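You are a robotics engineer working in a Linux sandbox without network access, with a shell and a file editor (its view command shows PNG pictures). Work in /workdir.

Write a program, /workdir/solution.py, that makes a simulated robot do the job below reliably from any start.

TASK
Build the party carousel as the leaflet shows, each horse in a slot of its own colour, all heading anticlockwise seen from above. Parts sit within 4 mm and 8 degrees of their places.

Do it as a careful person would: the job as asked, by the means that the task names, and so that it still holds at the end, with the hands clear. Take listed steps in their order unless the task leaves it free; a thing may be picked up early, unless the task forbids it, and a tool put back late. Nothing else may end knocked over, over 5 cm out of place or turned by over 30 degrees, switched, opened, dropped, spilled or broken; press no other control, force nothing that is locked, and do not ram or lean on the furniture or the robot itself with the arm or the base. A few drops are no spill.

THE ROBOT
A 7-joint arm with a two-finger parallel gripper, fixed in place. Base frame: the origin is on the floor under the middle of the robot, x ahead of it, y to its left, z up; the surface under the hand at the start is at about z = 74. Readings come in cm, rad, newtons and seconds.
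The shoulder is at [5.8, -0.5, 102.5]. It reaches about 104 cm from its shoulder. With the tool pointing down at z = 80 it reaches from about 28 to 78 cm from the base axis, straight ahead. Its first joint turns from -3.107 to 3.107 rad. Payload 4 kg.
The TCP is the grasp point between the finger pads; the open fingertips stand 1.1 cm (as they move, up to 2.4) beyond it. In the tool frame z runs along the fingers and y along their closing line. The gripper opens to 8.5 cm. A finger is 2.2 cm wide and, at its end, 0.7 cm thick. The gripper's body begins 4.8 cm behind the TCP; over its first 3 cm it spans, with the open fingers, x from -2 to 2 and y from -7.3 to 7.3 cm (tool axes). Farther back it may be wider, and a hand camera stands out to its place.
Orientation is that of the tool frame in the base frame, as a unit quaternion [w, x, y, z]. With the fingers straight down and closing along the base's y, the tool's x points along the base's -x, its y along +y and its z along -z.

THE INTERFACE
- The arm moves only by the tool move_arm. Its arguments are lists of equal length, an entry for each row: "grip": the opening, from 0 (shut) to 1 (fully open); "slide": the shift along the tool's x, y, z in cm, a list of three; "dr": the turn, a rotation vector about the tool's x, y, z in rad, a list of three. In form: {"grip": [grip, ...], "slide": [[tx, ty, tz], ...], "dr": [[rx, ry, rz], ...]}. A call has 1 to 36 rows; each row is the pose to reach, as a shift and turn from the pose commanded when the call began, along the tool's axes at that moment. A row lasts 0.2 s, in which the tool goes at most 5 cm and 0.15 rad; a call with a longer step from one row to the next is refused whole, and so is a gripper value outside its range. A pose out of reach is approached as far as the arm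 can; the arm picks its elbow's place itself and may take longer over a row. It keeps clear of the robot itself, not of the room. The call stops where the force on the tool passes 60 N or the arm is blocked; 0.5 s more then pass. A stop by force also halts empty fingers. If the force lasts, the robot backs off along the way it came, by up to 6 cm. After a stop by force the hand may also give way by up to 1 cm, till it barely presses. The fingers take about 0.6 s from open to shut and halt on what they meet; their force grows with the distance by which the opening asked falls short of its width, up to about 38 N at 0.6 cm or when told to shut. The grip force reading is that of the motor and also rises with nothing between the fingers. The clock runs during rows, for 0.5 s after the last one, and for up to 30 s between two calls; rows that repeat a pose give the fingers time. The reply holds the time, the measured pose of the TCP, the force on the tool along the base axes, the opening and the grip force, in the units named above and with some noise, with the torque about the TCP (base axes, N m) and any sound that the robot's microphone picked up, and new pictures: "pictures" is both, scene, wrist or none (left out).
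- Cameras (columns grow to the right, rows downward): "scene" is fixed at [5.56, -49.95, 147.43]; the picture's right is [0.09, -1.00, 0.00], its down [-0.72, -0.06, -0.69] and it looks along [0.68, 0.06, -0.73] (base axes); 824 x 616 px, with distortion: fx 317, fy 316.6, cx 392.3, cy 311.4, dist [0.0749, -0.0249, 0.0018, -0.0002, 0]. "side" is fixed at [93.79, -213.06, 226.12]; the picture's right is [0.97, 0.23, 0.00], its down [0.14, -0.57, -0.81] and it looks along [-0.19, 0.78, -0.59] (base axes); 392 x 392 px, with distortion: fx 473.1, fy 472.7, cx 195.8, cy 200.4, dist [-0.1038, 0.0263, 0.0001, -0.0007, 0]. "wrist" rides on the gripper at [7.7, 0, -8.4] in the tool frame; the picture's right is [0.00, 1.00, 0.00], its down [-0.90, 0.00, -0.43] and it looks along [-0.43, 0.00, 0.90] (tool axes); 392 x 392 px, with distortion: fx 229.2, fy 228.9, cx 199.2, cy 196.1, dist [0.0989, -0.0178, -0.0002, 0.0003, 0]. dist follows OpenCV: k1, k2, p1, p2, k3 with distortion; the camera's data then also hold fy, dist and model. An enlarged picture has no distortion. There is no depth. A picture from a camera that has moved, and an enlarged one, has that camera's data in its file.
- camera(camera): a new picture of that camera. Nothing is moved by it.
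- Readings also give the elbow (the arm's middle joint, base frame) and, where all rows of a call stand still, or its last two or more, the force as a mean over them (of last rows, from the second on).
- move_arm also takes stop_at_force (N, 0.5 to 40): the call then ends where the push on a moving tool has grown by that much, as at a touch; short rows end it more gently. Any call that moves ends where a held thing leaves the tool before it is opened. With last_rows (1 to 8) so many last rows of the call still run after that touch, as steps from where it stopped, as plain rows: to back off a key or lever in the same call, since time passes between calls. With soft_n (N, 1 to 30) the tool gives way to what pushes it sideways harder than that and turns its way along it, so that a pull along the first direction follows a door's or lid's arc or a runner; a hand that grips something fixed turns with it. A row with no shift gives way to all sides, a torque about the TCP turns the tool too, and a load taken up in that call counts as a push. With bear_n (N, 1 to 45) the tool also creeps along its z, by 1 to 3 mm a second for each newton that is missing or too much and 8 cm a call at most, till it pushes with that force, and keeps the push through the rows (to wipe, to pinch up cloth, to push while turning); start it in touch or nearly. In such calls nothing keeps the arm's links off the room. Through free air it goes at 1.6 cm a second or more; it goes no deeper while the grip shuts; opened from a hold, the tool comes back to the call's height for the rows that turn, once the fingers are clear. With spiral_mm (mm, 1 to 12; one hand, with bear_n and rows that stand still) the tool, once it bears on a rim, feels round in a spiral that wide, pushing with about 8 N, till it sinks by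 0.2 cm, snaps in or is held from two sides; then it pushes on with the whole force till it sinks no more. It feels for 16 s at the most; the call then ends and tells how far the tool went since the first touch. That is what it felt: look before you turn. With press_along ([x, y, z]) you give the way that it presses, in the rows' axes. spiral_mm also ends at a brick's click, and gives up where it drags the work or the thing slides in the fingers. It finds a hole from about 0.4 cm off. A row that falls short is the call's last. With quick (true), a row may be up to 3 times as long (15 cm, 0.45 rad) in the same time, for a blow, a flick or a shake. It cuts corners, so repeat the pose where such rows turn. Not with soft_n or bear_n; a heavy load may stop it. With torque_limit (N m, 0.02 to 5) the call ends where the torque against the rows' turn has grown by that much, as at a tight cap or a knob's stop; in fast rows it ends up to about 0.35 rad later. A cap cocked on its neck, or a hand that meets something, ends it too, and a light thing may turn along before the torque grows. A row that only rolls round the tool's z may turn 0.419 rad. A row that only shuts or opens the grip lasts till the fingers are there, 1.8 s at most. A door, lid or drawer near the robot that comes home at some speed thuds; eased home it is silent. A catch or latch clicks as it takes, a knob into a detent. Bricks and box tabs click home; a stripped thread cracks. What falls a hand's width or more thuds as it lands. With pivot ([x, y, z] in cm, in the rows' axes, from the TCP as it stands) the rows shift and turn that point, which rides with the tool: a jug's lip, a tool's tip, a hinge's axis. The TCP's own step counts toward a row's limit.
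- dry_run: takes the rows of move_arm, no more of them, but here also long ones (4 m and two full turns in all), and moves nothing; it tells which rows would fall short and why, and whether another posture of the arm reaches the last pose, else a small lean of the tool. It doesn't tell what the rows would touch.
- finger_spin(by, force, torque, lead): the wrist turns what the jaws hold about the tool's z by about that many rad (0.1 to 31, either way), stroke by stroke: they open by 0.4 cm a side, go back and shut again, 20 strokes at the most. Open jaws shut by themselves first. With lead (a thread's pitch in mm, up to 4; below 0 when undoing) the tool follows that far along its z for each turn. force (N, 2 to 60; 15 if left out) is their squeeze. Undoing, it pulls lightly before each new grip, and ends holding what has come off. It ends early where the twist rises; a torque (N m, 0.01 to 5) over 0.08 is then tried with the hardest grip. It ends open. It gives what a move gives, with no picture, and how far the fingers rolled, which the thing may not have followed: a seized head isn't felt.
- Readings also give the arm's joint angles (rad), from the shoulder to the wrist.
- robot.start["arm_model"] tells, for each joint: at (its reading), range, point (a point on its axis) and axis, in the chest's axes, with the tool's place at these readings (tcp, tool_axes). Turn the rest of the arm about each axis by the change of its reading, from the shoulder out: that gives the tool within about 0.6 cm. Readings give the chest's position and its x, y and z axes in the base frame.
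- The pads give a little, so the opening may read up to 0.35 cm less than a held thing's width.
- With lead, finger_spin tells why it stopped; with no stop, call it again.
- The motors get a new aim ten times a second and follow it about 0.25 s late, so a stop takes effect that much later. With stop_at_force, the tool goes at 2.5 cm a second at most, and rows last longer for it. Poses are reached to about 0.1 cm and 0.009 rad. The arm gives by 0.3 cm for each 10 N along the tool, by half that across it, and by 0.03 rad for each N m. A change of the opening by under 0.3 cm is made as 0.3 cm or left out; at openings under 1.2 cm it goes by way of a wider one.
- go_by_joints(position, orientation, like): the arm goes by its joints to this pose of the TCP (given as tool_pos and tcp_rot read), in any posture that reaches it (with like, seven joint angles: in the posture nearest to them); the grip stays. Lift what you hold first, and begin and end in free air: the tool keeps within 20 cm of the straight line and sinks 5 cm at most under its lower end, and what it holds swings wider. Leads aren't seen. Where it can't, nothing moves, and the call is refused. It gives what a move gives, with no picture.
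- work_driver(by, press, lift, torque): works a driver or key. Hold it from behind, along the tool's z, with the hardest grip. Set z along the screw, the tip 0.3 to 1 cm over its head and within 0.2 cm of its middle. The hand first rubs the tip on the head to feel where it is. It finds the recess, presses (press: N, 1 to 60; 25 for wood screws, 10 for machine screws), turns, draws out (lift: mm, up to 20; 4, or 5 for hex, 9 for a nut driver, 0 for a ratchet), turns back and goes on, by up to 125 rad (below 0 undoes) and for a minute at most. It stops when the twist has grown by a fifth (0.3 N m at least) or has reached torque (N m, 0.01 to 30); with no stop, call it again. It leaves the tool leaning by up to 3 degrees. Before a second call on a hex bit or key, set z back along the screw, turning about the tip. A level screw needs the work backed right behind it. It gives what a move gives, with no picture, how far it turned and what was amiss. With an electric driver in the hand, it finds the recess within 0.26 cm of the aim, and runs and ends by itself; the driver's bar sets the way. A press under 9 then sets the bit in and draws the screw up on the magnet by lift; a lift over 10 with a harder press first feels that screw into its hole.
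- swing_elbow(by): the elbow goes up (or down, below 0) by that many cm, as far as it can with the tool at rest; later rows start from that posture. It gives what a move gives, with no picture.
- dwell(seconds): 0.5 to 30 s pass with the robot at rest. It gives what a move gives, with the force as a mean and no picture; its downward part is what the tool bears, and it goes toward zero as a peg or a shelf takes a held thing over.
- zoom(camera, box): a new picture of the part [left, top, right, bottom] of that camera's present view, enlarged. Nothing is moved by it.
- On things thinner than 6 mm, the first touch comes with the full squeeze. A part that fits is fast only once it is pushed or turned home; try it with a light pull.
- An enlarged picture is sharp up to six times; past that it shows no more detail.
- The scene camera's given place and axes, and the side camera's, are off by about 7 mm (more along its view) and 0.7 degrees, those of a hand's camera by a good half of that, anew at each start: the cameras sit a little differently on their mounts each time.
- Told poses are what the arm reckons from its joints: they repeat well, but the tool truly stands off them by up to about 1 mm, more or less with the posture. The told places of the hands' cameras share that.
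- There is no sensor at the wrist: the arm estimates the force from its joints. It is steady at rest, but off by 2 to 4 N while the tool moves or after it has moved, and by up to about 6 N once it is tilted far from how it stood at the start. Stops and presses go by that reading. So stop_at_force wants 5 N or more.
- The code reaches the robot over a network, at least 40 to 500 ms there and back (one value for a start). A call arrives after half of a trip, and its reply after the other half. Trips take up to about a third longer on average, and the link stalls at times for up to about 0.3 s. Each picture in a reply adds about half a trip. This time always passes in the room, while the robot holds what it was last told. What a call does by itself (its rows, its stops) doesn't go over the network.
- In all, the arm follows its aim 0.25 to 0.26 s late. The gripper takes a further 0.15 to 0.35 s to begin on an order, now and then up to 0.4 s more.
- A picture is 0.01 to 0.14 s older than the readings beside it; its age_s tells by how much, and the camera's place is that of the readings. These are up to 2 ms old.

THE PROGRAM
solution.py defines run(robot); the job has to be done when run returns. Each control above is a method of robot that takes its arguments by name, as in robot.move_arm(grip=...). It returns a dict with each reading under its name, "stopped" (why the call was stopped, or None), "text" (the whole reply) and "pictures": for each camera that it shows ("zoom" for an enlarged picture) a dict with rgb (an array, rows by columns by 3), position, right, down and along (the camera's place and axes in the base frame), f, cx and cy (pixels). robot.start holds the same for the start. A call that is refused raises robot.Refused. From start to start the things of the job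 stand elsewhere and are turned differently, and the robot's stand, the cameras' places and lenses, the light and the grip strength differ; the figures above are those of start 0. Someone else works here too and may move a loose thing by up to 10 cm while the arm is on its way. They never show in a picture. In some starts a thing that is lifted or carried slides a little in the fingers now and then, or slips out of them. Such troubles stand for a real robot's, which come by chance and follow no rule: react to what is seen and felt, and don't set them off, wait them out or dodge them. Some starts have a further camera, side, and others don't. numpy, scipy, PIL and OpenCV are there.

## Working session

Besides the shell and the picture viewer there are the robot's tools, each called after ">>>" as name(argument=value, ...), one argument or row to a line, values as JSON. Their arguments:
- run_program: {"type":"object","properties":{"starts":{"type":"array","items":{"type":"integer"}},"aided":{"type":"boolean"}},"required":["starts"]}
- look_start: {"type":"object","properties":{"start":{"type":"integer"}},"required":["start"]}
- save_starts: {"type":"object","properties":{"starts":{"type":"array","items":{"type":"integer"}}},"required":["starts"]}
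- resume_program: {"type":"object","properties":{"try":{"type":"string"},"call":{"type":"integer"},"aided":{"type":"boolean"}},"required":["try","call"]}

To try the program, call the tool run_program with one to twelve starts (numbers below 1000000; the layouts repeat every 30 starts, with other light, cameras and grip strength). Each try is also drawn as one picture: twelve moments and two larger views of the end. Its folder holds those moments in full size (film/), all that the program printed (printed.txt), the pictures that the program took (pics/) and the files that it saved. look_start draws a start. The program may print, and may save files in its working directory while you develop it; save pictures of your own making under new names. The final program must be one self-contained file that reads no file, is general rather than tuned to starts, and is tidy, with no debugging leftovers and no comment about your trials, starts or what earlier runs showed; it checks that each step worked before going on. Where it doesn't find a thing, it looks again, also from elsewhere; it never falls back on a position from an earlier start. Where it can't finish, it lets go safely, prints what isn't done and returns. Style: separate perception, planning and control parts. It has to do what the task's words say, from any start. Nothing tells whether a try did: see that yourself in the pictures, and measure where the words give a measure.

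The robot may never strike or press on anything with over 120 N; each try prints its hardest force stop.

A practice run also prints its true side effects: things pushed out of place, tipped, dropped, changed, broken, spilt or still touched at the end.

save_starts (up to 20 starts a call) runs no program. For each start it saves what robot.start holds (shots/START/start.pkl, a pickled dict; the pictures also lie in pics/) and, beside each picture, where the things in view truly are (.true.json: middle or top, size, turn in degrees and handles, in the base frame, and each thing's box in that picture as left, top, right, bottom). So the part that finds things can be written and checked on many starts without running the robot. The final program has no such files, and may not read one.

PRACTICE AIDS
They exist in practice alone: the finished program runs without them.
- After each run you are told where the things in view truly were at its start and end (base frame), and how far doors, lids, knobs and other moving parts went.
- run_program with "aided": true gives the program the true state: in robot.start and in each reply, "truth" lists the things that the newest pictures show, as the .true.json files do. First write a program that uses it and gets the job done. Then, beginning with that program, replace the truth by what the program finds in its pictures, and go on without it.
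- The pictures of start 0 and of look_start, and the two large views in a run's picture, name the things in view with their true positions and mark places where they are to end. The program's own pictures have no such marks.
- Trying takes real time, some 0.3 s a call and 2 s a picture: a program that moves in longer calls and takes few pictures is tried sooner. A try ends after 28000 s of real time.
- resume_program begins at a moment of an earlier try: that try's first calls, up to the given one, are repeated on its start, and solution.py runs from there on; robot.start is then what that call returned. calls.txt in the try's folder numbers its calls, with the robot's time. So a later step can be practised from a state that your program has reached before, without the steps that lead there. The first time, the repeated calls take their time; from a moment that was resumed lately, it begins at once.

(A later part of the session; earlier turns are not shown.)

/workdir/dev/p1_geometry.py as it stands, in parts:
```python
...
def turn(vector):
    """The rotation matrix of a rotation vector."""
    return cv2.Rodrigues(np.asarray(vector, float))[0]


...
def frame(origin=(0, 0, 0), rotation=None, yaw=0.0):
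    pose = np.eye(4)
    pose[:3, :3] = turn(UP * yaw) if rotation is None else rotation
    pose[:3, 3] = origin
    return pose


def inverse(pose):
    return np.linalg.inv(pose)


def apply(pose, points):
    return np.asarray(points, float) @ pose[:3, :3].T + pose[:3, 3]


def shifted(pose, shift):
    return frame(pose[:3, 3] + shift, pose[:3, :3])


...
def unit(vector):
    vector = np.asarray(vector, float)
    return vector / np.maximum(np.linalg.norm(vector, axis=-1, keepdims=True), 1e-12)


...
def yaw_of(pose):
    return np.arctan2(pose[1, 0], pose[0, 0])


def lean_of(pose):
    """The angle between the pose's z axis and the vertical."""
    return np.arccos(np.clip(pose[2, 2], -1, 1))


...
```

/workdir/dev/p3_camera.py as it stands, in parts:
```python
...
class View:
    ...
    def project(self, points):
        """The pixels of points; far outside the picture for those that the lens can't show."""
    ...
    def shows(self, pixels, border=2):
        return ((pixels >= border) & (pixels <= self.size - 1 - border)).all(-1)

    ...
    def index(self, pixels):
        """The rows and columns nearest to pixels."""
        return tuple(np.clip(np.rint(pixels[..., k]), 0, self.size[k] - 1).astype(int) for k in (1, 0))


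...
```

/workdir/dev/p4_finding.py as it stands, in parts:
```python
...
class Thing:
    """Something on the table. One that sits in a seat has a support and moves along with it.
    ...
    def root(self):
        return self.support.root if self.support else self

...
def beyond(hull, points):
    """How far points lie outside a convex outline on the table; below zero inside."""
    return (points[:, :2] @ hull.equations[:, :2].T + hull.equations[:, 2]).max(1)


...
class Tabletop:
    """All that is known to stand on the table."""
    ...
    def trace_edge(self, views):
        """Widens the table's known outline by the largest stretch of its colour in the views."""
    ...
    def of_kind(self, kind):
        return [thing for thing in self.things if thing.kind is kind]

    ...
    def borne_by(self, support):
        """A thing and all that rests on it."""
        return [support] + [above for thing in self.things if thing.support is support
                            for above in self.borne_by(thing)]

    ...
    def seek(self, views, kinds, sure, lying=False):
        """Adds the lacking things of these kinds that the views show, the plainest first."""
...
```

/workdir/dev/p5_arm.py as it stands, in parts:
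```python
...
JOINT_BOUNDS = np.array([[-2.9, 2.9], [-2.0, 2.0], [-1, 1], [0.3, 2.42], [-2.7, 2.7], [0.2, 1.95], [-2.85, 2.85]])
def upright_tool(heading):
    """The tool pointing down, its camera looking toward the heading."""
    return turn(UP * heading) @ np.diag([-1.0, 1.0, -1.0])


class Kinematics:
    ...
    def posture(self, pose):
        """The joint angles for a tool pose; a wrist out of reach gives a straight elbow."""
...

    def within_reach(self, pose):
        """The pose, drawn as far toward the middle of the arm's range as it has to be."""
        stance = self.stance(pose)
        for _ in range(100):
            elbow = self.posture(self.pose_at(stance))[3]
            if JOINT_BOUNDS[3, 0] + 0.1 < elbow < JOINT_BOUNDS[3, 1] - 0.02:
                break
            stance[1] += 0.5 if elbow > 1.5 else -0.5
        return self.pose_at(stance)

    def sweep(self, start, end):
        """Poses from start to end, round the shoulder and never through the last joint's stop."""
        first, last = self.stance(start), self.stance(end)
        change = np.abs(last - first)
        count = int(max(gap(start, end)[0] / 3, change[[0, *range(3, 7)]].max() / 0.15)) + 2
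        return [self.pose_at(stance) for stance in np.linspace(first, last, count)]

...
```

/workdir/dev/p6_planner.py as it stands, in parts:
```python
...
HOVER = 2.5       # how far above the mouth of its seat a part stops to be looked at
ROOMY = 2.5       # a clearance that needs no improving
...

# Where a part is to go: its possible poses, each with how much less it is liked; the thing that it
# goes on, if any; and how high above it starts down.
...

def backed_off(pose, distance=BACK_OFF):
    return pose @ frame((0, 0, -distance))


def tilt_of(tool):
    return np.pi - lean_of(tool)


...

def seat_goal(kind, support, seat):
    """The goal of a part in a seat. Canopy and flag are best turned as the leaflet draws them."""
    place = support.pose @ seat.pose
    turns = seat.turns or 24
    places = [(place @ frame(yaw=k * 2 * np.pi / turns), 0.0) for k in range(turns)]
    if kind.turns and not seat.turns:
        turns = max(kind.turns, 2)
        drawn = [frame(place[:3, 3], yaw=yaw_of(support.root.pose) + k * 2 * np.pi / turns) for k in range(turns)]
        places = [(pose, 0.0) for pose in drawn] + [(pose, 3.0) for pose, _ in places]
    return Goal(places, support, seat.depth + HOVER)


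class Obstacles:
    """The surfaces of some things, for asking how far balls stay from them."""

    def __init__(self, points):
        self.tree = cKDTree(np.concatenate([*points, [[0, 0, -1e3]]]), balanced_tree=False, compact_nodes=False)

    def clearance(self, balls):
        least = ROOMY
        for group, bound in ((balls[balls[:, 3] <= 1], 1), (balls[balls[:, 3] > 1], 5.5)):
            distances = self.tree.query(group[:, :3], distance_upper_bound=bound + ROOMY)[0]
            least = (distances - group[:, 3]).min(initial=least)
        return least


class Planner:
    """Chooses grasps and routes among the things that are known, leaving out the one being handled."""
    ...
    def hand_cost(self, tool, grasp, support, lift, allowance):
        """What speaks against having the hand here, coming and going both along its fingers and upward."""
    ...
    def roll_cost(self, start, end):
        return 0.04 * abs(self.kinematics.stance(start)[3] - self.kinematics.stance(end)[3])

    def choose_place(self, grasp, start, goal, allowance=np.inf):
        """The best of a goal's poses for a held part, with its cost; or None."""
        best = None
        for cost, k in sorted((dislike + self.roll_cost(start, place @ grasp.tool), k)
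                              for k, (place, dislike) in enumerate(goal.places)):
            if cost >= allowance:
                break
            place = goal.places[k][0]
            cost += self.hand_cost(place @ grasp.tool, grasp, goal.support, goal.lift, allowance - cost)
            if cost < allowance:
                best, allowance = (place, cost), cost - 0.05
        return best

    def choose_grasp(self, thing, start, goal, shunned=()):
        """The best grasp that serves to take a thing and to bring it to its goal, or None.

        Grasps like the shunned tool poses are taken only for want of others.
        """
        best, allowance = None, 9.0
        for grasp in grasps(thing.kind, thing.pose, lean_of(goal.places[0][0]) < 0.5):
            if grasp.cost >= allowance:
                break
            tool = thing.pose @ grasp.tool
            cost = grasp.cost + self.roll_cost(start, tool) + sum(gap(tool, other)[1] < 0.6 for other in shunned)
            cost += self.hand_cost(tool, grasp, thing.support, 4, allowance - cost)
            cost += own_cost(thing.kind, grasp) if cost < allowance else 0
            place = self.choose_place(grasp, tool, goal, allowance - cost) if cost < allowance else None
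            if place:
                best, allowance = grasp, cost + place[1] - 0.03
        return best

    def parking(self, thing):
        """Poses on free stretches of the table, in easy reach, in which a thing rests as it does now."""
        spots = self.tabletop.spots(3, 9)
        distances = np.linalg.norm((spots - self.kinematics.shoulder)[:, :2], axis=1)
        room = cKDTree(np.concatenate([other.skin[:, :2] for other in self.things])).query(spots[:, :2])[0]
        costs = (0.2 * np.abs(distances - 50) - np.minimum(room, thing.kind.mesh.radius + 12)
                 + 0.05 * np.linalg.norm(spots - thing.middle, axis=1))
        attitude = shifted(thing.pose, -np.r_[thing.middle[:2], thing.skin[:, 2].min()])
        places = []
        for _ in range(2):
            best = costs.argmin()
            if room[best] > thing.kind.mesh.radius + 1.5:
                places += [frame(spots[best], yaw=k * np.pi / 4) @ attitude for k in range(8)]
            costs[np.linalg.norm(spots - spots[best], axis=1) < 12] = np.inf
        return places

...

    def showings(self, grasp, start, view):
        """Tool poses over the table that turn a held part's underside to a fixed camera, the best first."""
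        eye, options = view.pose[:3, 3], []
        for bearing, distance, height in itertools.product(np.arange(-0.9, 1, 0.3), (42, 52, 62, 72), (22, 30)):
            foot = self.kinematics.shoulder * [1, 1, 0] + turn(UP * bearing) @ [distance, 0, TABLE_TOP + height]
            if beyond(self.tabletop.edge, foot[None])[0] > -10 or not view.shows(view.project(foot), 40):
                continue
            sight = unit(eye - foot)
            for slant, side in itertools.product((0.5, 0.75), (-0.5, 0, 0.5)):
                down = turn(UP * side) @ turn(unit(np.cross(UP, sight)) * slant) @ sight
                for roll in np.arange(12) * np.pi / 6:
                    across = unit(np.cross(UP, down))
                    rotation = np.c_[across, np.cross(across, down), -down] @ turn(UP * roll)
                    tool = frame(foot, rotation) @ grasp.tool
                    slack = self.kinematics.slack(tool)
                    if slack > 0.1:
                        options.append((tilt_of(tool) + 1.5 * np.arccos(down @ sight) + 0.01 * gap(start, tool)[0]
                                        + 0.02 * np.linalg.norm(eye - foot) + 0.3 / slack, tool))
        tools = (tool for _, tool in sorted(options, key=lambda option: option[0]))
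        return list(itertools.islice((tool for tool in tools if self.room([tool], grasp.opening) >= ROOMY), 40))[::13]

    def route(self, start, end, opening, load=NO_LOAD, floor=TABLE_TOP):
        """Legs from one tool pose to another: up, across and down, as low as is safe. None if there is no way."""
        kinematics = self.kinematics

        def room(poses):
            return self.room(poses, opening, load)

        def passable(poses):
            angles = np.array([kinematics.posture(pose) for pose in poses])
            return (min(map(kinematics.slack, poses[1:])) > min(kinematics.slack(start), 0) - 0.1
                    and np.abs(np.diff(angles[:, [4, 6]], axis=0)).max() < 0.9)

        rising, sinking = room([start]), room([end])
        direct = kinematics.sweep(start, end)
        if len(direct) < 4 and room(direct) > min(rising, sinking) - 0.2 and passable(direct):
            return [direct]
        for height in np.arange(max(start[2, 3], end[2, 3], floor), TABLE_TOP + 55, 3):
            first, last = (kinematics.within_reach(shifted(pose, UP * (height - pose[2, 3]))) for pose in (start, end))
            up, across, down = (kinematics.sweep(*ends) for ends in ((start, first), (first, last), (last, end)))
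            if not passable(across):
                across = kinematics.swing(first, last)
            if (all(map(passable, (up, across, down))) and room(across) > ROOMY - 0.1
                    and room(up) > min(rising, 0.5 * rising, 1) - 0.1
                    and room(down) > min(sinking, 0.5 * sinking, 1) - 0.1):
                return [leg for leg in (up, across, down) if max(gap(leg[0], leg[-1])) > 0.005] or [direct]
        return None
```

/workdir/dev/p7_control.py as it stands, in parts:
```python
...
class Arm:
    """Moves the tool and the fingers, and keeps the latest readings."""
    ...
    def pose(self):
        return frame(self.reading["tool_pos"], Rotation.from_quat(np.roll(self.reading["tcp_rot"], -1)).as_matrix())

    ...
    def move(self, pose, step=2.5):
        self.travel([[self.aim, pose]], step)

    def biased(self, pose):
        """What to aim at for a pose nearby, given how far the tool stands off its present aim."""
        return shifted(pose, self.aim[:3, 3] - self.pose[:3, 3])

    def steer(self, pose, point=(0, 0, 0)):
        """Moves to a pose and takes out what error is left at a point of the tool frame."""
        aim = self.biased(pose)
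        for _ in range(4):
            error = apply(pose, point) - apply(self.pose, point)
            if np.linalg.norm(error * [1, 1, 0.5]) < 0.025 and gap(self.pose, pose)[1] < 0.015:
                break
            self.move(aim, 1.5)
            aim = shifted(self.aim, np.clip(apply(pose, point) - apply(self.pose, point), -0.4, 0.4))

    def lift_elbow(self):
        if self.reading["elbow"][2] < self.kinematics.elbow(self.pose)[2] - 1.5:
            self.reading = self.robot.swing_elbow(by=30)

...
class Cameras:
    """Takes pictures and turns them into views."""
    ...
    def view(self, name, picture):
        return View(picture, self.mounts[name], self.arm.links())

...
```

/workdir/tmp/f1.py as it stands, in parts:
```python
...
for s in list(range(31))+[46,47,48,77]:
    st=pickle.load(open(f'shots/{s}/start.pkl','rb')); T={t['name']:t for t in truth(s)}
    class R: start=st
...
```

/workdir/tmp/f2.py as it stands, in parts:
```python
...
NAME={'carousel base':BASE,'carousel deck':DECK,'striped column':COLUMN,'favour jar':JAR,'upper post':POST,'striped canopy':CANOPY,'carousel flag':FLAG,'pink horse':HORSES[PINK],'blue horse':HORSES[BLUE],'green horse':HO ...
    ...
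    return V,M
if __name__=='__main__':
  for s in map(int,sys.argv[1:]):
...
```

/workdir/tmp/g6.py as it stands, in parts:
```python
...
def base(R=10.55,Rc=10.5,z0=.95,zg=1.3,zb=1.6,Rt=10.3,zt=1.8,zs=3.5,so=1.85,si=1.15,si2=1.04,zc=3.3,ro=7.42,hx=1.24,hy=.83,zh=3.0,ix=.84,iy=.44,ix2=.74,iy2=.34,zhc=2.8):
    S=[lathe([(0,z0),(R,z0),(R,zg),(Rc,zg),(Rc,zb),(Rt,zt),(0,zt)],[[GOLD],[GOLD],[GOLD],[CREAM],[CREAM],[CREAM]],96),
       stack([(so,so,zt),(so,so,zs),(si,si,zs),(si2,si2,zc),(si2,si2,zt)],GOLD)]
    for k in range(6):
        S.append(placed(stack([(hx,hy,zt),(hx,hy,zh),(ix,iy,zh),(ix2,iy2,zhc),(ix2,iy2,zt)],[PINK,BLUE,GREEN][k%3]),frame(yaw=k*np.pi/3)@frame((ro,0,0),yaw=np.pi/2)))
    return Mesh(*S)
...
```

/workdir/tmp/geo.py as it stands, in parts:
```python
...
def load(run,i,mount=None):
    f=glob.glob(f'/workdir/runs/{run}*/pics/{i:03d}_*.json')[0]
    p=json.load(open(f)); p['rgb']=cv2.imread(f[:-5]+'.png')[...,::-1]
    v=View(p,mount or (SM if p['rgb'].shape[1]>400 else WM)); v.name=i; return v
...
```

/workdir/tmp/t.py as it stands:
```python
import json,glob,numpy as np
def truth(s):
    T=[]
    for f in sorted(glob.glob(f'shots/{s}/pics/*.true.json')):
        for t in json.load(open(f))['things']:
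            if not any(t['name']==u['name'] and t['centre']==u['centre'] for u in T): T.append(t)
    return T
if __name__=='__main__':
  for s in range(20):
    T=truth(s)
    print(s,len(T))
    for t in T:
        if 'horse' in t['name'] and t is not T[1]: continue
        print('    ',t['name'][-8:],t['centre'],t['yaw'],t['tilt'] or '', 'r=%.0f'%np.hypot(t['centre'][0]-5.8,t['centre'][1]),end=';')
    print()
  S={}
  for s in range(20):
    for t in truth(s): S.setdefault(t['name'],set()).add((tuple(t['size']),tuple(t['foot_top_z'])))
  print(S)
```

View /workdir/start0/pics/000_scene.png

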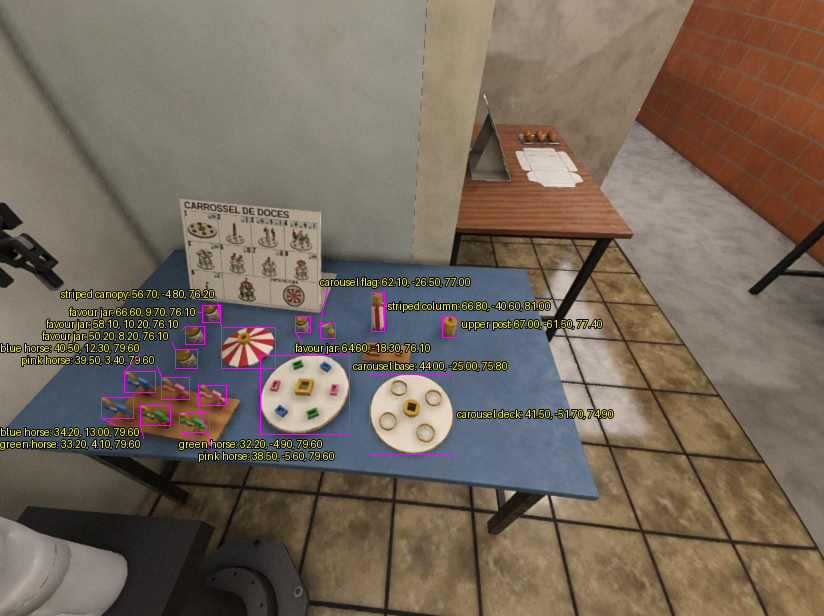

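```bash
cd /workdir; python3 - <<'E'
import re
p='dev/p6_planner.py'; s=open(p).read()
old=s[s.index('# Where a part is to go: its possible'):s.index('def backed_off')]
new='''
class Goal:
    """Where a part is to go: onto a support and that deep into it, or else onto the table.

    options: its possible poses in the support's frame, each with how much less it is liked.
    """

    def __init__(self, options, support=None, depth=0.0):
        self.options, self.support, self.depth = options, support, depth

    def place(self, option):
        return option if self.support is None else self.support.pose @ option


'''
s=s.replace(old,new)
old=s[s.index('def seat_goal'):s.index('class Obstacles')]
new='''def seat_goal(kind, support, *seats):
    """The goal of a part in any of some seats. Canopy and flag are best turned as the leaflet draws them."""
    options = []
    for seat in seats:
        turns, dislike = seat.turns or 24, 0.0
        if kind.turns and not seat.turns:
            drawn, dislike = max(kind.turns, 2), 3.0
            offset = yaw_of(support.root.pose) - yaw_of(support.pose)
            options += [(seat.pose @ frame(yaw=offset + k * 2 * np.pi / drawn), 0.0) for k in range(drawn)]
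        options += [(seat.pose @ frame(yaw=k * 2 * np.pi / turns), dislike) for k in range(turns)]
    return Goal(options, support, seats[0].depth)


'''
s=s.replace(old,new)
old=s[s.index('    def choose_place'):s.index('    def choose_grasp')]
new='''    def choose_place(self, grasp, start, goal, allowance=np.inf):
        """The best of a goal's options for a held part, with its cost; or None."""
        best, tools = None, [goal.place(option) @ grasp.tool for option, _ in goal.options]
        costs = [dislike + self.roll_cost(start, tool) for tool, (_, dislike) in zip(tools, goal.options)]
        for k in np.argsort(costs):
            if costs[k] >= allowance:
                break
            cost = costs[k] + self.hand_cost(tools[k], grasp, goal.support, goal.depth + HOVER, allowance - costs[k])
            if cost < allowance:
                best, allowance = (goal.options[k][0], cost), cost - 0.05
        return best

'''
s=s.replace(old,new)
s=s.replace('lean_of(goal.places[0][0]) < 0.5','lean_of(goal.options[0][0]) < 0.5')
old=s[s.index('    def parking'):s.index('    def showings')]
new='''    def parking(self, thing, pose):
        """Poses on free stretches of the table, in easy reach, in which a thing rests as it does in a pose."""
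        spots = self.tabletop.spots(3, 9)
        distances = np.linalg.norm((spots - self.kinematics.shoulder)[:, :2], axis=1)
        room = cKDTree(np.concatenate([other.skin[:, :2] for other in self.things])).query(spots[:, :2])[0]
        costs = (0.2 * np.abs(distances - 50) - np.minimum(room, thing.kind.mesh.radius + 12)
                 + 0.05 * np.linalg.norm(spots - thing.middle, axis=1))
        rest = max(thing.kind.rests, key=lambda rest: rest[2, :3] @ pose[2, :3])
        places = []
        for _ in range(2):
            best = costs.argmin()
            if room[best] > thing.kind.mesh.radius + 1.5:
                places += [frame(spots[best], yaw=k * np.pi / 4) @ rest for k in range(8)]
            costs[np.linalg.norm(spots - spots[best], axis=1) < 12] = np.inf
        return places

    def stabling(self, thing):
        """A list with the goal of a horse in the rack, if there is a stall for it."""
        for rack in self.tabletop.of_kind(RACK) if thing.kind in HORSES.values() else ():
            free = [stall for stall in STALLS
                    if all(gap(other.pose, rack.pose @ stall.pose)[0] > 1 for other in self.things)]
            if free:
                return [seat_goal(thing.kind, rack, *free)]
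        return []

    def detours(self, thing, start, goal):
        """Goals from which a part that can't go straight to its own could be taken there."""
        if thing.support is None:
            yield from self.stabling(thing)
        places = self.parking(thing, thing.pose)
        handy = [place for place in places[:8] if self.choose_grasp(Thing(thing.kind, place), start, goal)]
        for chosen in filter(None, (handy, places)):
            yield Goal([(place, 0.0) for place in chosen])

    def refuges(self, thing, pose):
        """Goals at which a held part, taken from a pose, can be got rid of."""
        places = self.parking(thing, pose)
        return self.stabling(thing) + [Goal([(place, 0.0) for place in places])] * bool(places)

'''
s=s.replace(old,new)
old=s[s.index('    def showings'):s.index('    def route')]
new='''    def showings(self, grasp, start, view):
        """Tool poses over the table that turn a held part's underside to a fixed camera, the best first."""
        eye, options = view.pose[:3, 3], []
        for bearing, distance, height in itertools.product(np.arange(-1.2, 1.3, 0.3), (36, 46, 56, 66), (18, 26, 34)):
            foot = self.kinematics.shoulder * [1, 1, 0] + turn(UP * bearing) @ [distance, 0, TABLE_TOP + height]
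            if beyond(self.fence, foot[None])[0] > -6 or not view.shows(view.project(foot), 40):
                continue
            sight = unit(eye - foot)
            for slant, side in itertools.product((0.5, 0.8), (-0.6, 0, 0.6)):
                down = turn(UP * side) @ turn(unit(np.cross(UP, sight)) * slant) @ sight
                across = unit(np.cross(UP, down))
                for roll in np.arange(12) * np.pi / 6:
                    tool = frame(foot, np.c_[across, np.cross(across, down), -down] @ turn(UP * roll)) @ grasp.tool
                    slack = self.kinematics.slack(tool)
                    if slack > 0.06:
                        options.append((tilt_of(tool) + 1.5 * np.arccos(down @ sight) + 0.01 * gap(start, tool)[0]
                                        + 0.02 * np.linalg.norm(eye - foot) + 0.2 / slack, tool))
        chosen = []
        for _, tool in sorted(options, key=lambda option: option[0]):
            if all(gap(tool, other)[0] > 7 for other in chosen) and self.room([tool], grasp.opening) >= ROOMY:
                chosen.append(tool)
                yield tool

'''
s=s.replace(old,new)
open(p,'w').write(s)

p='dev/p7_control.py'; s=open(p).read()
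old=s[s.index('    def steer'):s.index('    def lift_elbow')]
new='''    def steer(self, pose, tolerance, point=(0, 0, 0)):
        """Moves to a pose nearby and takes out, bit by bit, what error is left at a point of the tool frame."""
        aim = self.biased(pose)
        for _ in range(5):
            error = apply(pose, point) - apply(self.pose, point)
            if np.linalg.norm(error * [1, 1, 0.5]) < tolerance and gap(self.pose, pose)[1] < 0.015:
                break
            self.move(aim, 1.5)
            aim = shifted(self.aim, 0.6 * np.clip(apply(pose, point) - apply(self.pose, point), -0.5, 0.5))

'''
s=s.replace(old,new)
open(p,'w').write(s)
E
cat > tmp/p1.py <<'E'
# offline planner test on true layouts
from f2 import *
lib.NOTE=lambda *a:0
def world(s):
    st=pickle.load(open(f'shots/{s}/start.pkl','rb'))
    class R: start=st
    a=Arm(R); C=Cameras(R,a); W=Tabletop()
    for t in sorted(truth(s),key=lambda t:'base' not in t['name']):
        if t['tilt']>5: continue
        k=NAME[t['name']]; P=frame(yaw=np.radians(t['yaw'])); c=np.array(t['centre'])-apply(P,k.mesh.centre); c[2]=75 if 'horse' in k.name else 74
        W.things.append(Thing(k,shifted(P,c)))
    W.trace_edge([C.first['scene']]); W.seek([C.first['scene']],[LEAFLET],.4)
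    return a,C,W
STEPS=[(COLUMN,'base',COLUMN_SEAT)]+[(HORSES[c],'base',sl) for sl,c in zip(SLOTS,SLOT_COLOURS)]+[(DECK,'column',DECK_SEAT)]+[(JAR,'deck',RINGS[i]) for i in (0,2,1,3)]+[(POST,'column',POST_SEAT),(CANOPY,'post',CANOPY_SEAT),(FLAG,'canopy',FLAG_SEAT)]
if __name__=='__main__':
  for s in map(int,sys.argv[1:]):
    a,C,W=world(s); K=a.kinematics; base=W.things[0]; cur=K.within_reach(frame([*base.pose[:2,3],110],upright_tool(K.bearing(base.pose[:3,3])+1))); out=[]; t0=time.time()
    sup={}
    for kind,sn,seat in STEPS:
        sup['base']=base; S=sup[sn]; built=W.borne_by(base); goal=seat_goal(kind,S,seat)
        parts=sorted([t for t in W.of_kind(kind) if t not in built],key=lambda t:np.linalg.norm(t.middle-K.shoulder))
        if not parts:
            th=Thing(kind,S.pose@seat.pose,S); W.things.append(th); sup[kind.name]=th; out.append(kind.name+':absent'); continue
        for th in parts:
            P=Planner(K,W,th); g=P.choose_grasp(th,cur,goal)
            if g: break
        if not g: out.append(kind.name+':NOGRASP'); th.pose=S.pose@seat.pose; th.support=S; sup[kind.name]=th; continue
        tool=th.pose@g.tool; r1=Planner(K,W).route(cur,backed_off(tool),g.opening,floor=93)
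        skin=apply(inverse(g.tool),kind.skin); load=np.c_[skin,np.full(len(skin),.2)][::len(skin)//300+1]
        cur=shifted(tool,UP*(3 if 'horse' in kind.name else 1.5)); x=''
        if kind is POST:
            sh=list(itertools.islice(P.showings(g,cur,C.first['scene']),4)); rr=[P.route(cur,t,g.hold.width,load) is not None for t in sh]; x=' show%s'%[(round(tilt_of(t),1),int(r)) for t,r in zip(sh,rr)]
            if any(rr): cur=sh[rr.index(True)]
        pl=goal.place(P.choose_place(g,cur,goal)[0])
        r2=P.route(cur,shifted(pl,UP*(seat.depth+2.5))@g.tool,g.hold.width,load)
        if not r1 or not r2 or x or tilt_of(tool)>.3: out.append('%s w%.1f t%.1f%s%s%s'%(kind.name[:3],g.hold.width,tilt_of(tool),'' if r1 else ' NOROUTE1','' if r2 else ' NOROUTE2',x.replace('np.float64','')))
        th.pose=pl; th.support=S; sup[kind.name]=th; cur=backed_off(pl@g.tool)
    print(s,'; '.join(out),'%.0fs'%(time.time()-t0),flush=True)
E
export PYTHONPATH=/workdir/tmp; (python3 tmp/p1.py 0 1 2 3 4 5 6 7 8 9 10 11 12 13 14 > tmp/o1.txt 2>&1 &  python3 tmp/p1.py 15 16 17 18 19 20 21 22 23 24 25 26 27 28 29 > tmp/o2.txt 2>&1; wait); cat tmp/o1.txt tmp/o2.txt
```

```text
Traceback (most recent call last):
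  File "/workdir/tmp/p1.py", line 2, in <module>
    from f2 import *
  File "/workdir/tmp/f2.py", line 1, in <module>
    from geo import *
  File "/workdir/tmp/geo.py", line 3, in <module>
    from lib import *
  File "/workdir/tmp/lib.py", line 2, in <module>
    for _f in sorted(_g.glob('/workdir/dev/p*.py')): exec(compile(open(_f).read(),_f,'exec'))
                                                     ~~~~^^^^^^^^^^^^^^^^^^^^^^^^^^^^^^^^^^^^
  File "/workdir/dev/p0_head.py", line 11, in <module>
    import cv2
ModuleNotFoundError: No module named 'cv2'
Traceback (most recent call last):
  File "/workdir/tmp/p1.py", line 2, in <module>
    from f2 import *
  File "/workdir/tmp/f2.py", line 1, in <module>
    from geo import *
  File "/workdir/tmp/geo.py", line 3, in <module>
    from lib import *
  File "/workdir/tmp/lib.py", line 2, in <module>
    for _f in sorted(_g.glob('/workdir/dev/p*.py')): exec(compile(open(_f).read(),_f,'exec'))
                                                     ~~~~^^^^^^^^^^^^^^^^^^^^^^^^^^^^^^^^^^^^
  File "/workdir/dev/p0_head.py", line 11, in <module>
    import cv2
ModuleNotFoundError: No module named 'cv2'
```

```bash
cd /workdir; echo $PYTHONPATH; (OMP_NUM_THREADS=1 python3 tmp/p1.py 0 1 2 3 4 5 6 7 8 9 10 11 12 13 14 > tmp/o1.txt 2>&1 &  OMP_NUM_THREADS=1 python3 tmp/p1.py 15 16 17 18 19 20 21 22 23 24 25 26 27 28 29 > tmp/o2.txt 2>&1; wait); cat tmp/o1.txt tmp/o2.txt
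```

```text
0 pos w3.6 t0.7 show[((1.0), 1), ((1.0), 1), ((1.1), 1), ((1.1), 1)] 2s
1 jar w3.4 t0.5; pos w3.6 t0.0 show[((1.4), 1), ((1.4), 1), ((1.3), 1), ((1.5), 1)] 2s
2 pos w3.6 t0.0 show[((1.4), 1), ((1.3), 1), ((1.3), 1), ((1.4), 1)] 2s
3 pos w3.6 t0.4 show[((1.0), 1), ((1.2), 1), ((0.8), 1), ((1.3), 1)] 2s
4 pos w3.6 t0.5 show[((1.2), 1), ((1.3), 1), ((1.1), 1), ((1.3), 1)] 2s
5 pos w3.6 t0.7 show[((1.1), 1), ((1.0), 1), ((0.9), 1), ((1.2), 1)] 2s
6 col w2.0 t0.4; pos w3.6 t0.0 show[((1.4), 1), ((1.5), 1), ((1.3), 1), ((1.3), 1)] 2s
7 pos w3.6 t0.0 show[((1.5), 1), ((1.4), 1), ((1.4), 1), ((1.4), 1)] 3s
8 pos w3.6 t0.1 show[((1.4), 1), ((1.5), 1), ((1.5), 1), ((1.4), 1)] 2s
9 pos w3.6 t0.0 show[((1.6), 1), ((1.5), 1), ((1.5), 1), ((1.6), 1)] 3s
10 pos w3.6 t0.5 show[((1.3), 1), ((1.4), 1), ((1.4), 1), ((1.4), 1)] 2s
11 col w3.6 t0.5; pos w3.6 t0.5 show[((1.1), 1), ((1.3), 1), ((1.1), 1), ((1.3), 1)]; fla w1.8 t0.5 2s
12 pos w3.6 t0.4 show[((1.2), 1), ((1.3), 1), ((1.1), 1), ((1.1), 1)]; fla w1.8 t0.8 3s
13 pos w3.6 t0.7 show[((1.2), 1), ((1.3), 1), ((1.1), 1), ((1.0), 1)]; fla w1.8 t0.1 NOROUTE2 2s
14 pos w3.6 t0.8 show[((0.8), 1), ((1.0), 1), ((1.1), 1), ((0.8), 1)] 2s
15 col w2.0 t0.5; pos w3.6 t0.5 show[((1.1), 1), ((1.3), 1), ((1.1), 1), ((1.0), 1)] 3s
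16 col w2.0 t0.5; pos w3.6 t0.5 show[((1.1), 1), ((1.3), 1), ((1.3), 1), ((1.1), 1)]; flag:absent 2s
17 column:absent; pos w3.6 t0.0 show[((1.4), 1), ((1.4), 1), ((1.3), 1), ((1.5), 1)]; flag:absent 2s
18 pos w3.6 t0.1 show[((1.4), 1), ((1.5), 1), ((1.3), 1), ((1.5), 1)]; flag:absent 2s
19 pos w3.6 t0.0 show[((1.4), 1), ((1.2), 1), ((1.5), 1), ((1.4), 1)] 2s
20 jar w3.4 t0.4; pos w3.6 t0.3 show[((1.2), 1), ((1.0), 1), ((1.0), 1), ((1.1), 1)] 2s
21 pos w3.6 t0.3 show[((1.4), 1), ((1.3), 1), ((1.4), 1), ((1.2), 1)]; fla w1.8 t0.4 2s
22 pos w3.6 t0.7 show[((1.2), 1), ((1.5), 1), ((1.2), 1), ((1.3), 1)] 2s
23 pos w3.6 t0.4 show[((1.2), 1), ((1.2), 1), ((1.2), 1), ((1.1), 1)] 2s
24 col w3.6 t0.5; pos w3.6 t0.3 show[((1.4), 1), ((1.1), 1), ((1.1), 1), ((1.4), 1)] 2s
25 pos w3.6 t0.4 show[((1.3), 1), ((1.1), 1), ((1.2), 1), ((1.2), 1)]; fla w1.8 t0.5 2s
26 pos w3.6 t0.0 show[((1.4), 1), ((1.2), 1), ((1.4), 1), ((1.3), 1)] 2s
27 pos w3.6 t0.5 show[((1.1), 1), ((1.3), 1), ((1.4), 1), ((1.3), 1)]; fla w1.8 t0.5 2s
28 pos w3.6 t0.0 show[((1.5), 1), ((1.4), 1), ((1.5), 1), ((1.5), 1)] 2s
29 pos w3.6 t0.4 show[((1.4), 1), ((1.1), 1), ((0.9), 1), ((1.2), 1)] 2s
```

```bash
cd /workdir; cat > tmp/p3.py <<'E'
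import sys; sys.argv=['x','13']
exec(open('tmp/p1.py').read().replace("th.pose=pl; th.support=S","""
        if not r2:
            end=shifted(pl,UP*(seat.depth+2.5))@g.tool; start=cur
            print(K.posture(start).round(2),K.posture(end).round(2),start[:3,3],end[:3,3],P.room([start],1.8,load),P.room([end],1.8,load))
            for height in np.arange(end[2,3],125,3):
                first, last = (K.within_reach(shifted(pose, UP * (height - pose[2, 3]))) for pose in (start, end))
                legs=[K.sweep(*ends) for ends in ((start, first), (first, last), (last, end))]
                print(round(height),[round(P.room(l,1.8,load),2) for l in legs],[round(min(map(K.slack,l)),2) for l in legs],first[:3,3].round(1),last[:3,3].round(1))
        th.pose=pl; th.support=S""".lstrip()))
E
python3 tmp/p3.py
```

```text
[ 0.52  1.15  0.    0.73 -0.07  1.37 -0.56] [ 0.51  0.54  0.    1.15 -0.11  1.52 -1.02] [61.162 34.384 79.511] [ 48.733  27.639 104.161] 1.3 2.3278647115698305
104 [np.float64(1.0), np.float64(2.33), np.float64(2.33)] [np.float64(0.04), np.float64(0.04), np.float64(0.43)] [ 57.8  32.3 104.2] [ 48.7  27.6 104.2]
107 [np.float64(0.55), np.float64(2.5), np.float64(2.33)] [np.float64(0.01), np.float64(0.01), np.float64(0.34)] [ 56.1  31.2 107.2] [ 48.7  27.6 107.2]
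110 [np.float64(0.32), np.float64(2.5), np.float64(2.33)] [np.float64(-0.05), np.float64(-0.05), np.float64(0.24)] [ 54.8  30.4 110.2] [ 48.7  27.6 110.2]
113 [np.float64(0.02), np.float64(2.5), np.float64(2.33)] [np.float64(-0.1), np.float64(-0.1), np.float64(0.14)] [ 53.1  29.4 113.2] [ 48.7  27.6 113.2]
116 [np.float64(-0.3), np.float64(2.5), np.float64(2.33)] [np.float64(-0.14), np.float64(-0.14), np.float64(0.02)] [ 51.   28.  116.2] [ 48.7  27.6 116.2]
119 [np.float64(-0.29), np.float64(2.5), np.float64(2.33)] [np.float64(-0.2), np.float64(-0.2), np.float64(-0.11)] [ 48.9  26.7 119.2] [ 48.7  27.6 119.2]
122 [np.float64(-0.26), np.float64(2.5), np.float64(2.33)] [np.float64(-0.27), np.float64(-0.27), np.float64(-0.22)] [ 46.7  25.4 122.2] [ 47.5  26.8 122.2]
13 pos w3.6 t0.7 show[((1.2), 1), ((1.3), 1), ((1.1), 1), ((1.0), 1)]; fla w1.8 t0.1 NOROUTE2 3s
```

```bash
cd /workdir; python3 - <<'E'
p='dev/p5_arm.py'; s=open(p).read()
old=s[s.index('    def within_reach'):s.index('    def sweep')]
new='''    def within_reach(self, pose, leaning=0.0):
        """The pose, drawn toward the middle of the arm's range as far as need be.

        One that lies too far out is first leant outward, by up to that angle.
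        """
        outward = turn(UP * self.bearing(pose[:3, 3]))[:, 0]
        for _ in range(100):
            elbow = self.posture(pose)[3]
            if JOINT_BOUNDS[3, 0] + 0.1 < elbow < JOINT_BOUNDS[3, 1] - 0.02:
                break
            if elbow < 1.5 and leaning > 0:
                pose, leaning = frame(pose[:3, 3], turn(np.cross(outward, UP) * 0.04) @ pose[:3, :3]), leaning - 0.04
            else:
                pose = shifted(pose, outward * (0.5 if elbow > 1.5 else -0.5))
        return pose

'''
s=s.replace(old,new); open(p,'w').write(s)
p='dev/p6_planner.py'; s=open(p).read()
old=s[s.index('        for height in np.arange(max(start'):s.index('            up, across, down')]
new='''        heights = np.arange(max(start[2, 3], end[2, 3], floor), TABLE_TOP + 55, 3)
        for leaning, height in itertools.product((0.0, 0.5), heights):
            first, last = (kinematics.within_reach(shifted(pose, UP * (height - pose[2, 3])), leaning)
                           for pose in (start, end))
'''
s=s.replace(old,new); open(p,'w').write(s)
E
python3 tmp/p1.py 13 14 27; cat runs/011_start0/notes.txt | cut -c1-220 | head -50
```

```text
13 pos w3.6 t0.7 show[((1.2), 1), ((1.3), 1), ((1.1), 1), ((1.0), 1)] 2s
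14 pos w3.6 t0.8 show[((0.8), 1), ((1.0), 1), ((1.1), 1), ((0.8), 1)] 2s
27 pos w3.6 t0.5 show[((1.1), 1), ((1.3), 1), ((1.4), 1), ((1.3), 1)]; fla w1.8 t0.5 2s
#19 t62 c13 inspect column <0.77 n149 [ 0.09 -0.19  0.    0.    0.    1.36]>
#25 t71 c14 grip column 2.00
#29 t77 c14 measure column <0.65 n296 [-0.04  0.06 -0.06  0.12 -0.21 -0.18]> <0.69 n433 [-0.05  0.02 -0.01  0.    0.   -0.03]>
#32 t79 c14 measure column <0.63 n297 [-0.    0.02 -0.02 -0.04  0.04  0.03]> <0.66 n421 [ 0.    0.   -0.01  0.    0.   -0.  ]>
#36 t83 c14 before column [ 43.91 -24.92  75.93][ 0.   0.  90.2] [ 43.93 -24.95  77.81][ 0.1 -0.3 90.5]
#37 t86 c14 after column [ 43.91 -24.92  75.93][ 0.   0.  90.2] [ 43.94 -24.9   75.78][ 0.1 -0.3 90.3]
#40 t90 c14 seated column <0.68 n139 [ 0.04 -0.07 -0.03  0.07  0.04  0.36]> <0.64 n293 [ 0.05 -0.06  0.01  0.    0.    0.16]> [-0.01  0.01 -0.04][ 0.  -0.1  0.2]
#42 t93 c14 inspect pink horse <0.73 n169 [ 0.13  0.05 -0.   -0.1   0.05 -0.  ]>
#53 t107 c15 grip pink horse 0.80
#57 t114 c15 measure pink horse <0.83 n366 [-0.01  0.11 -0.05  0.01  0.49 -0.13]> <0.65 n412 [-0.03  0.06 -0.03  0.    0.   -0.23]>
#63 t119 c15 measure pink horse <0.83 n366 [ 0.01  0.02 -0.05  0.13 -0.06 -0.07]> <0.60 n375 [ 0.01  0.01 -0.03  0.    0.    0.06]>
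#67 t123 c15 before pink horse [ 43.92 -17.51  75.79][  -0.    -0.  -179.8] [ 43.95 -17.55  77.22][   0.3    0.6 -179.6]
#68 t126 c15 after pink horse [ 43.92 -17.51  75.79][  -0.    -0.  -179.8] [ 43.92 -17.6   75.66][   0.2   -0.  -179.6]
#71 t130 c15 seated pink horse <0.67 n147 [ 0.01 -0.02 -0.03  0.81  0.24  0.2 ]> <0.73 n222 [-0.   -0.07  0.01  0.    0.    0.07]> [-0.02 -0.05 -0.05][-0.8 -0.2  0.1]
#73 t133 c15 inspect blue horse <0.57 n168 [ 0.2   0.04 -0.   -0.03  0.39 -0.29]>
#84 t147 c16 grip blue horse 0.80
#88 t155 c16 measure blue horse <0.81 n354 [-0.02  0.02 -0.11 -0.34 -0.14 -0.15]> <0.55 n348 [ 0.01  0.05  0.01  0.    0.   -0.16]>
#92 t158 c16 measure blue horse <0.78 n357 [ 0.01  0.02 -0.01  0.15  0.07  0.07]> <0.56 n317 [ 0.01  0.01  0.    0.    0.   -0.04]>
#96 t162 c16 before blue horse [ 37.55 -21.22  75.82][  -0.    -0.  -119.9] [ 37.57 -21.14  77.3 ][   0.3    0.5 -119.6]
#97 t165 c16 after blue horse [ 37.55 -21.22  75.82][  -0.    -0.  -119.9] [ 37.61 -21.18  75.66][   0.3    0.5 -119.6]
#100 t169 c16 seated blue horse <0.71 n147 [ 0.01  0.01 -0.07  0.02  0.09  0.09]> <0.73 n208 [ 0.03 -0.01  0.    0.    0.   -0.01]> [-0.01 -0.02 -0.07][-0.1 -0.   0.1]
#102 t171 c16 inspect green horse <0.84 n190 [ 0.11  0.1  -0.   -0.05  0.28 -0.1 ]>
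#113 t185 c17 grip green horse 0.80
#117 t193 c17 measure green horse <0.85 n495 [-0.14 -0.   -0.11  0.42 -0.35  0.08]> <0.71 n321 [-0.05 -0.01  0.02  0.    0.   -0.  ]>
#121 t195 c17 measure green horse <0.87 n402 [-0.01 -0.03  0.01 -0.25 -0.09 -0.06]> <0.59 n295 [-0.   -0.    0.01  0.    0.    0.07]>
#125 t199 c17 before green horse [ 37.53 -28.66  75.85][  0.    0.  -59.9] [ 37.5  -28.61  77.36][ -0.1  -0.1 -60. ]
#126 t202 c17 after green horse [ 37.53 -28.66  75.85][  0.    0.  -59.9] [ 37.52 -28.57  75.73][ -0.1  -0.1 -60. ]
#129 t206 c17 seated green horse <0.88 n181 [-0.01  0.02 -0.08 -0.14  0.32  0.18]> <0.72 n166 [-0.   -0.03 -0.01  0.    0.   -0.08]> [-0.04  0.01 -0.07][-0.3  0.   0.3]
#131 t210 c17 inspect pink horse <0.63 n173 [ 0.09  0.03 -0.    0.05  0.31 -0.26]>
#142 t224 c18 grip pink horse 0.80
#147 t235 c18 measure pink horse <0.75 n358 [ 0.01  0.03 -0.16  0.68 -0.29  0.04]> <0.60 n363 [ 0.    0.04 -0.01  0.    0.    0.06]>
#153 t240 c18 measure pink horse <0.76 n349 [-0.02  0.04  0.01 -0.13  0.33  0.16]> <0.67 n334 [-0.01  0.   -0.    0.    0.    0.02]>
#157 t244 c18 before pink horse [ 43.94 -32.33  75.83][0.  0.  0.1] [ 43.97 -32.36  77.25][ 0.1 -0.   0.2]
#158 t247 c18 after pink horse [ 43.94 -32.33  75.83][0.  0.  0.1] [ 43.99 -32.32  75.74][ 0.  -0.1  0.3]
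#161 t251 c18 seated pink horse <0.66 n148 [ 0.05  0.   -0.03 -0.16  0.04  0.01]> <0.73 n204 [ 0.01 -0.01 -0.    0.    0.   -0.12]> [ 0.06  0.02 -0.03][-0.2  0.   0.1]
#163 t256 c18 inspect blue horse <0.59 n166 [ 0.15  0.02 -0.   -0.05 -0.05 -0.07]>
#171 t267 c19 grip blue horse 0.80
#176 t278 c19 measure blue horse <0.80 n370 [-0.09  0.08 -0.15  0.45  0.11 -0.16]> <0.74 n263 [-0.02  0.01 -0.02  0.    0.    0.22]>
#182 t283 c19 measure blue horse <0.79 n369 [-0.01  0.01  0.01 -0.14 -0.12 -0.  ]> <0.71 n261 [ 0.01  0.   -0.    0.    0.   -0.06]>
#186 t287 c19 before blue horse [ 50.34 -28.61  75.8 ][ 0.   0.  60.2] [ 50.29 -28.65  77.26][-0.1 -0.2 60.4]
#187 t290 c19 after blue horse [ 50.34 -28.61  75.8 ][ 0.   0.  60.2] [ 50.35 -28.65  75.66][-0.1 -0.2 60.4]
#190 t294 c19 seated blue horse <0.75 n146 [-0.04 -0.05 -0.06  0.17  0.08  0.24]> <0.73 n156 [-0.02 -0.06  0.    0.    0.    0.01]> [ 0.    0.02 -0.06][ 0.2 -0.1  0.2]
#192 t297 c19 inspect green horse <0.69 n172 [ 0.11  0.11 -0.    0.05  0.17 -0.35]>
#197 t305 c20 grip green horse 0.80
#201 t314 c20 measure green horse <0.78 n445 [ 0.07  0.11 -0.2   0.38  0.64  0.03]> <0.64 n332 [ 0.04  0.04 -0.    0.    0.   -0.12]>
#207 t319 c20 measure green horse <0.63 n383 [ 0.02  0.02 -0.03 -0.08  0.05  0.08]> <0.56 n344 [ 0.02  0.01 -0.02  0.    0.   -0.08]>
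#211 t323 c20 before green horse [ 50.37 -21.23  75.78][  0.   0. 120.] [ 50.33 -21.27  77.26][  0.1  -0.1 120. ]
#212 t326 c20 after green horse [ 50.37 -21.23  75.78][  0.   0. 120.] [ 50.3  -21.19  75.67][  0.1  -0.1 119.9]
#215 t330 c20 seated green horse <0.86 n153 [ 0.02 -0.   -0.05  0.1   0.25  0.15]> <0.73 n184 [ 0.02 -0.05  0.    0.    0.    0.2 ]> [ 0.02 -0.03 -0.05][ 0.2 -0.2 -0. ]
#218 t335 c20 inspect deck <0.73 n232 [-0.07 -0.07 -0.    0.    0.   -0.05]>
```

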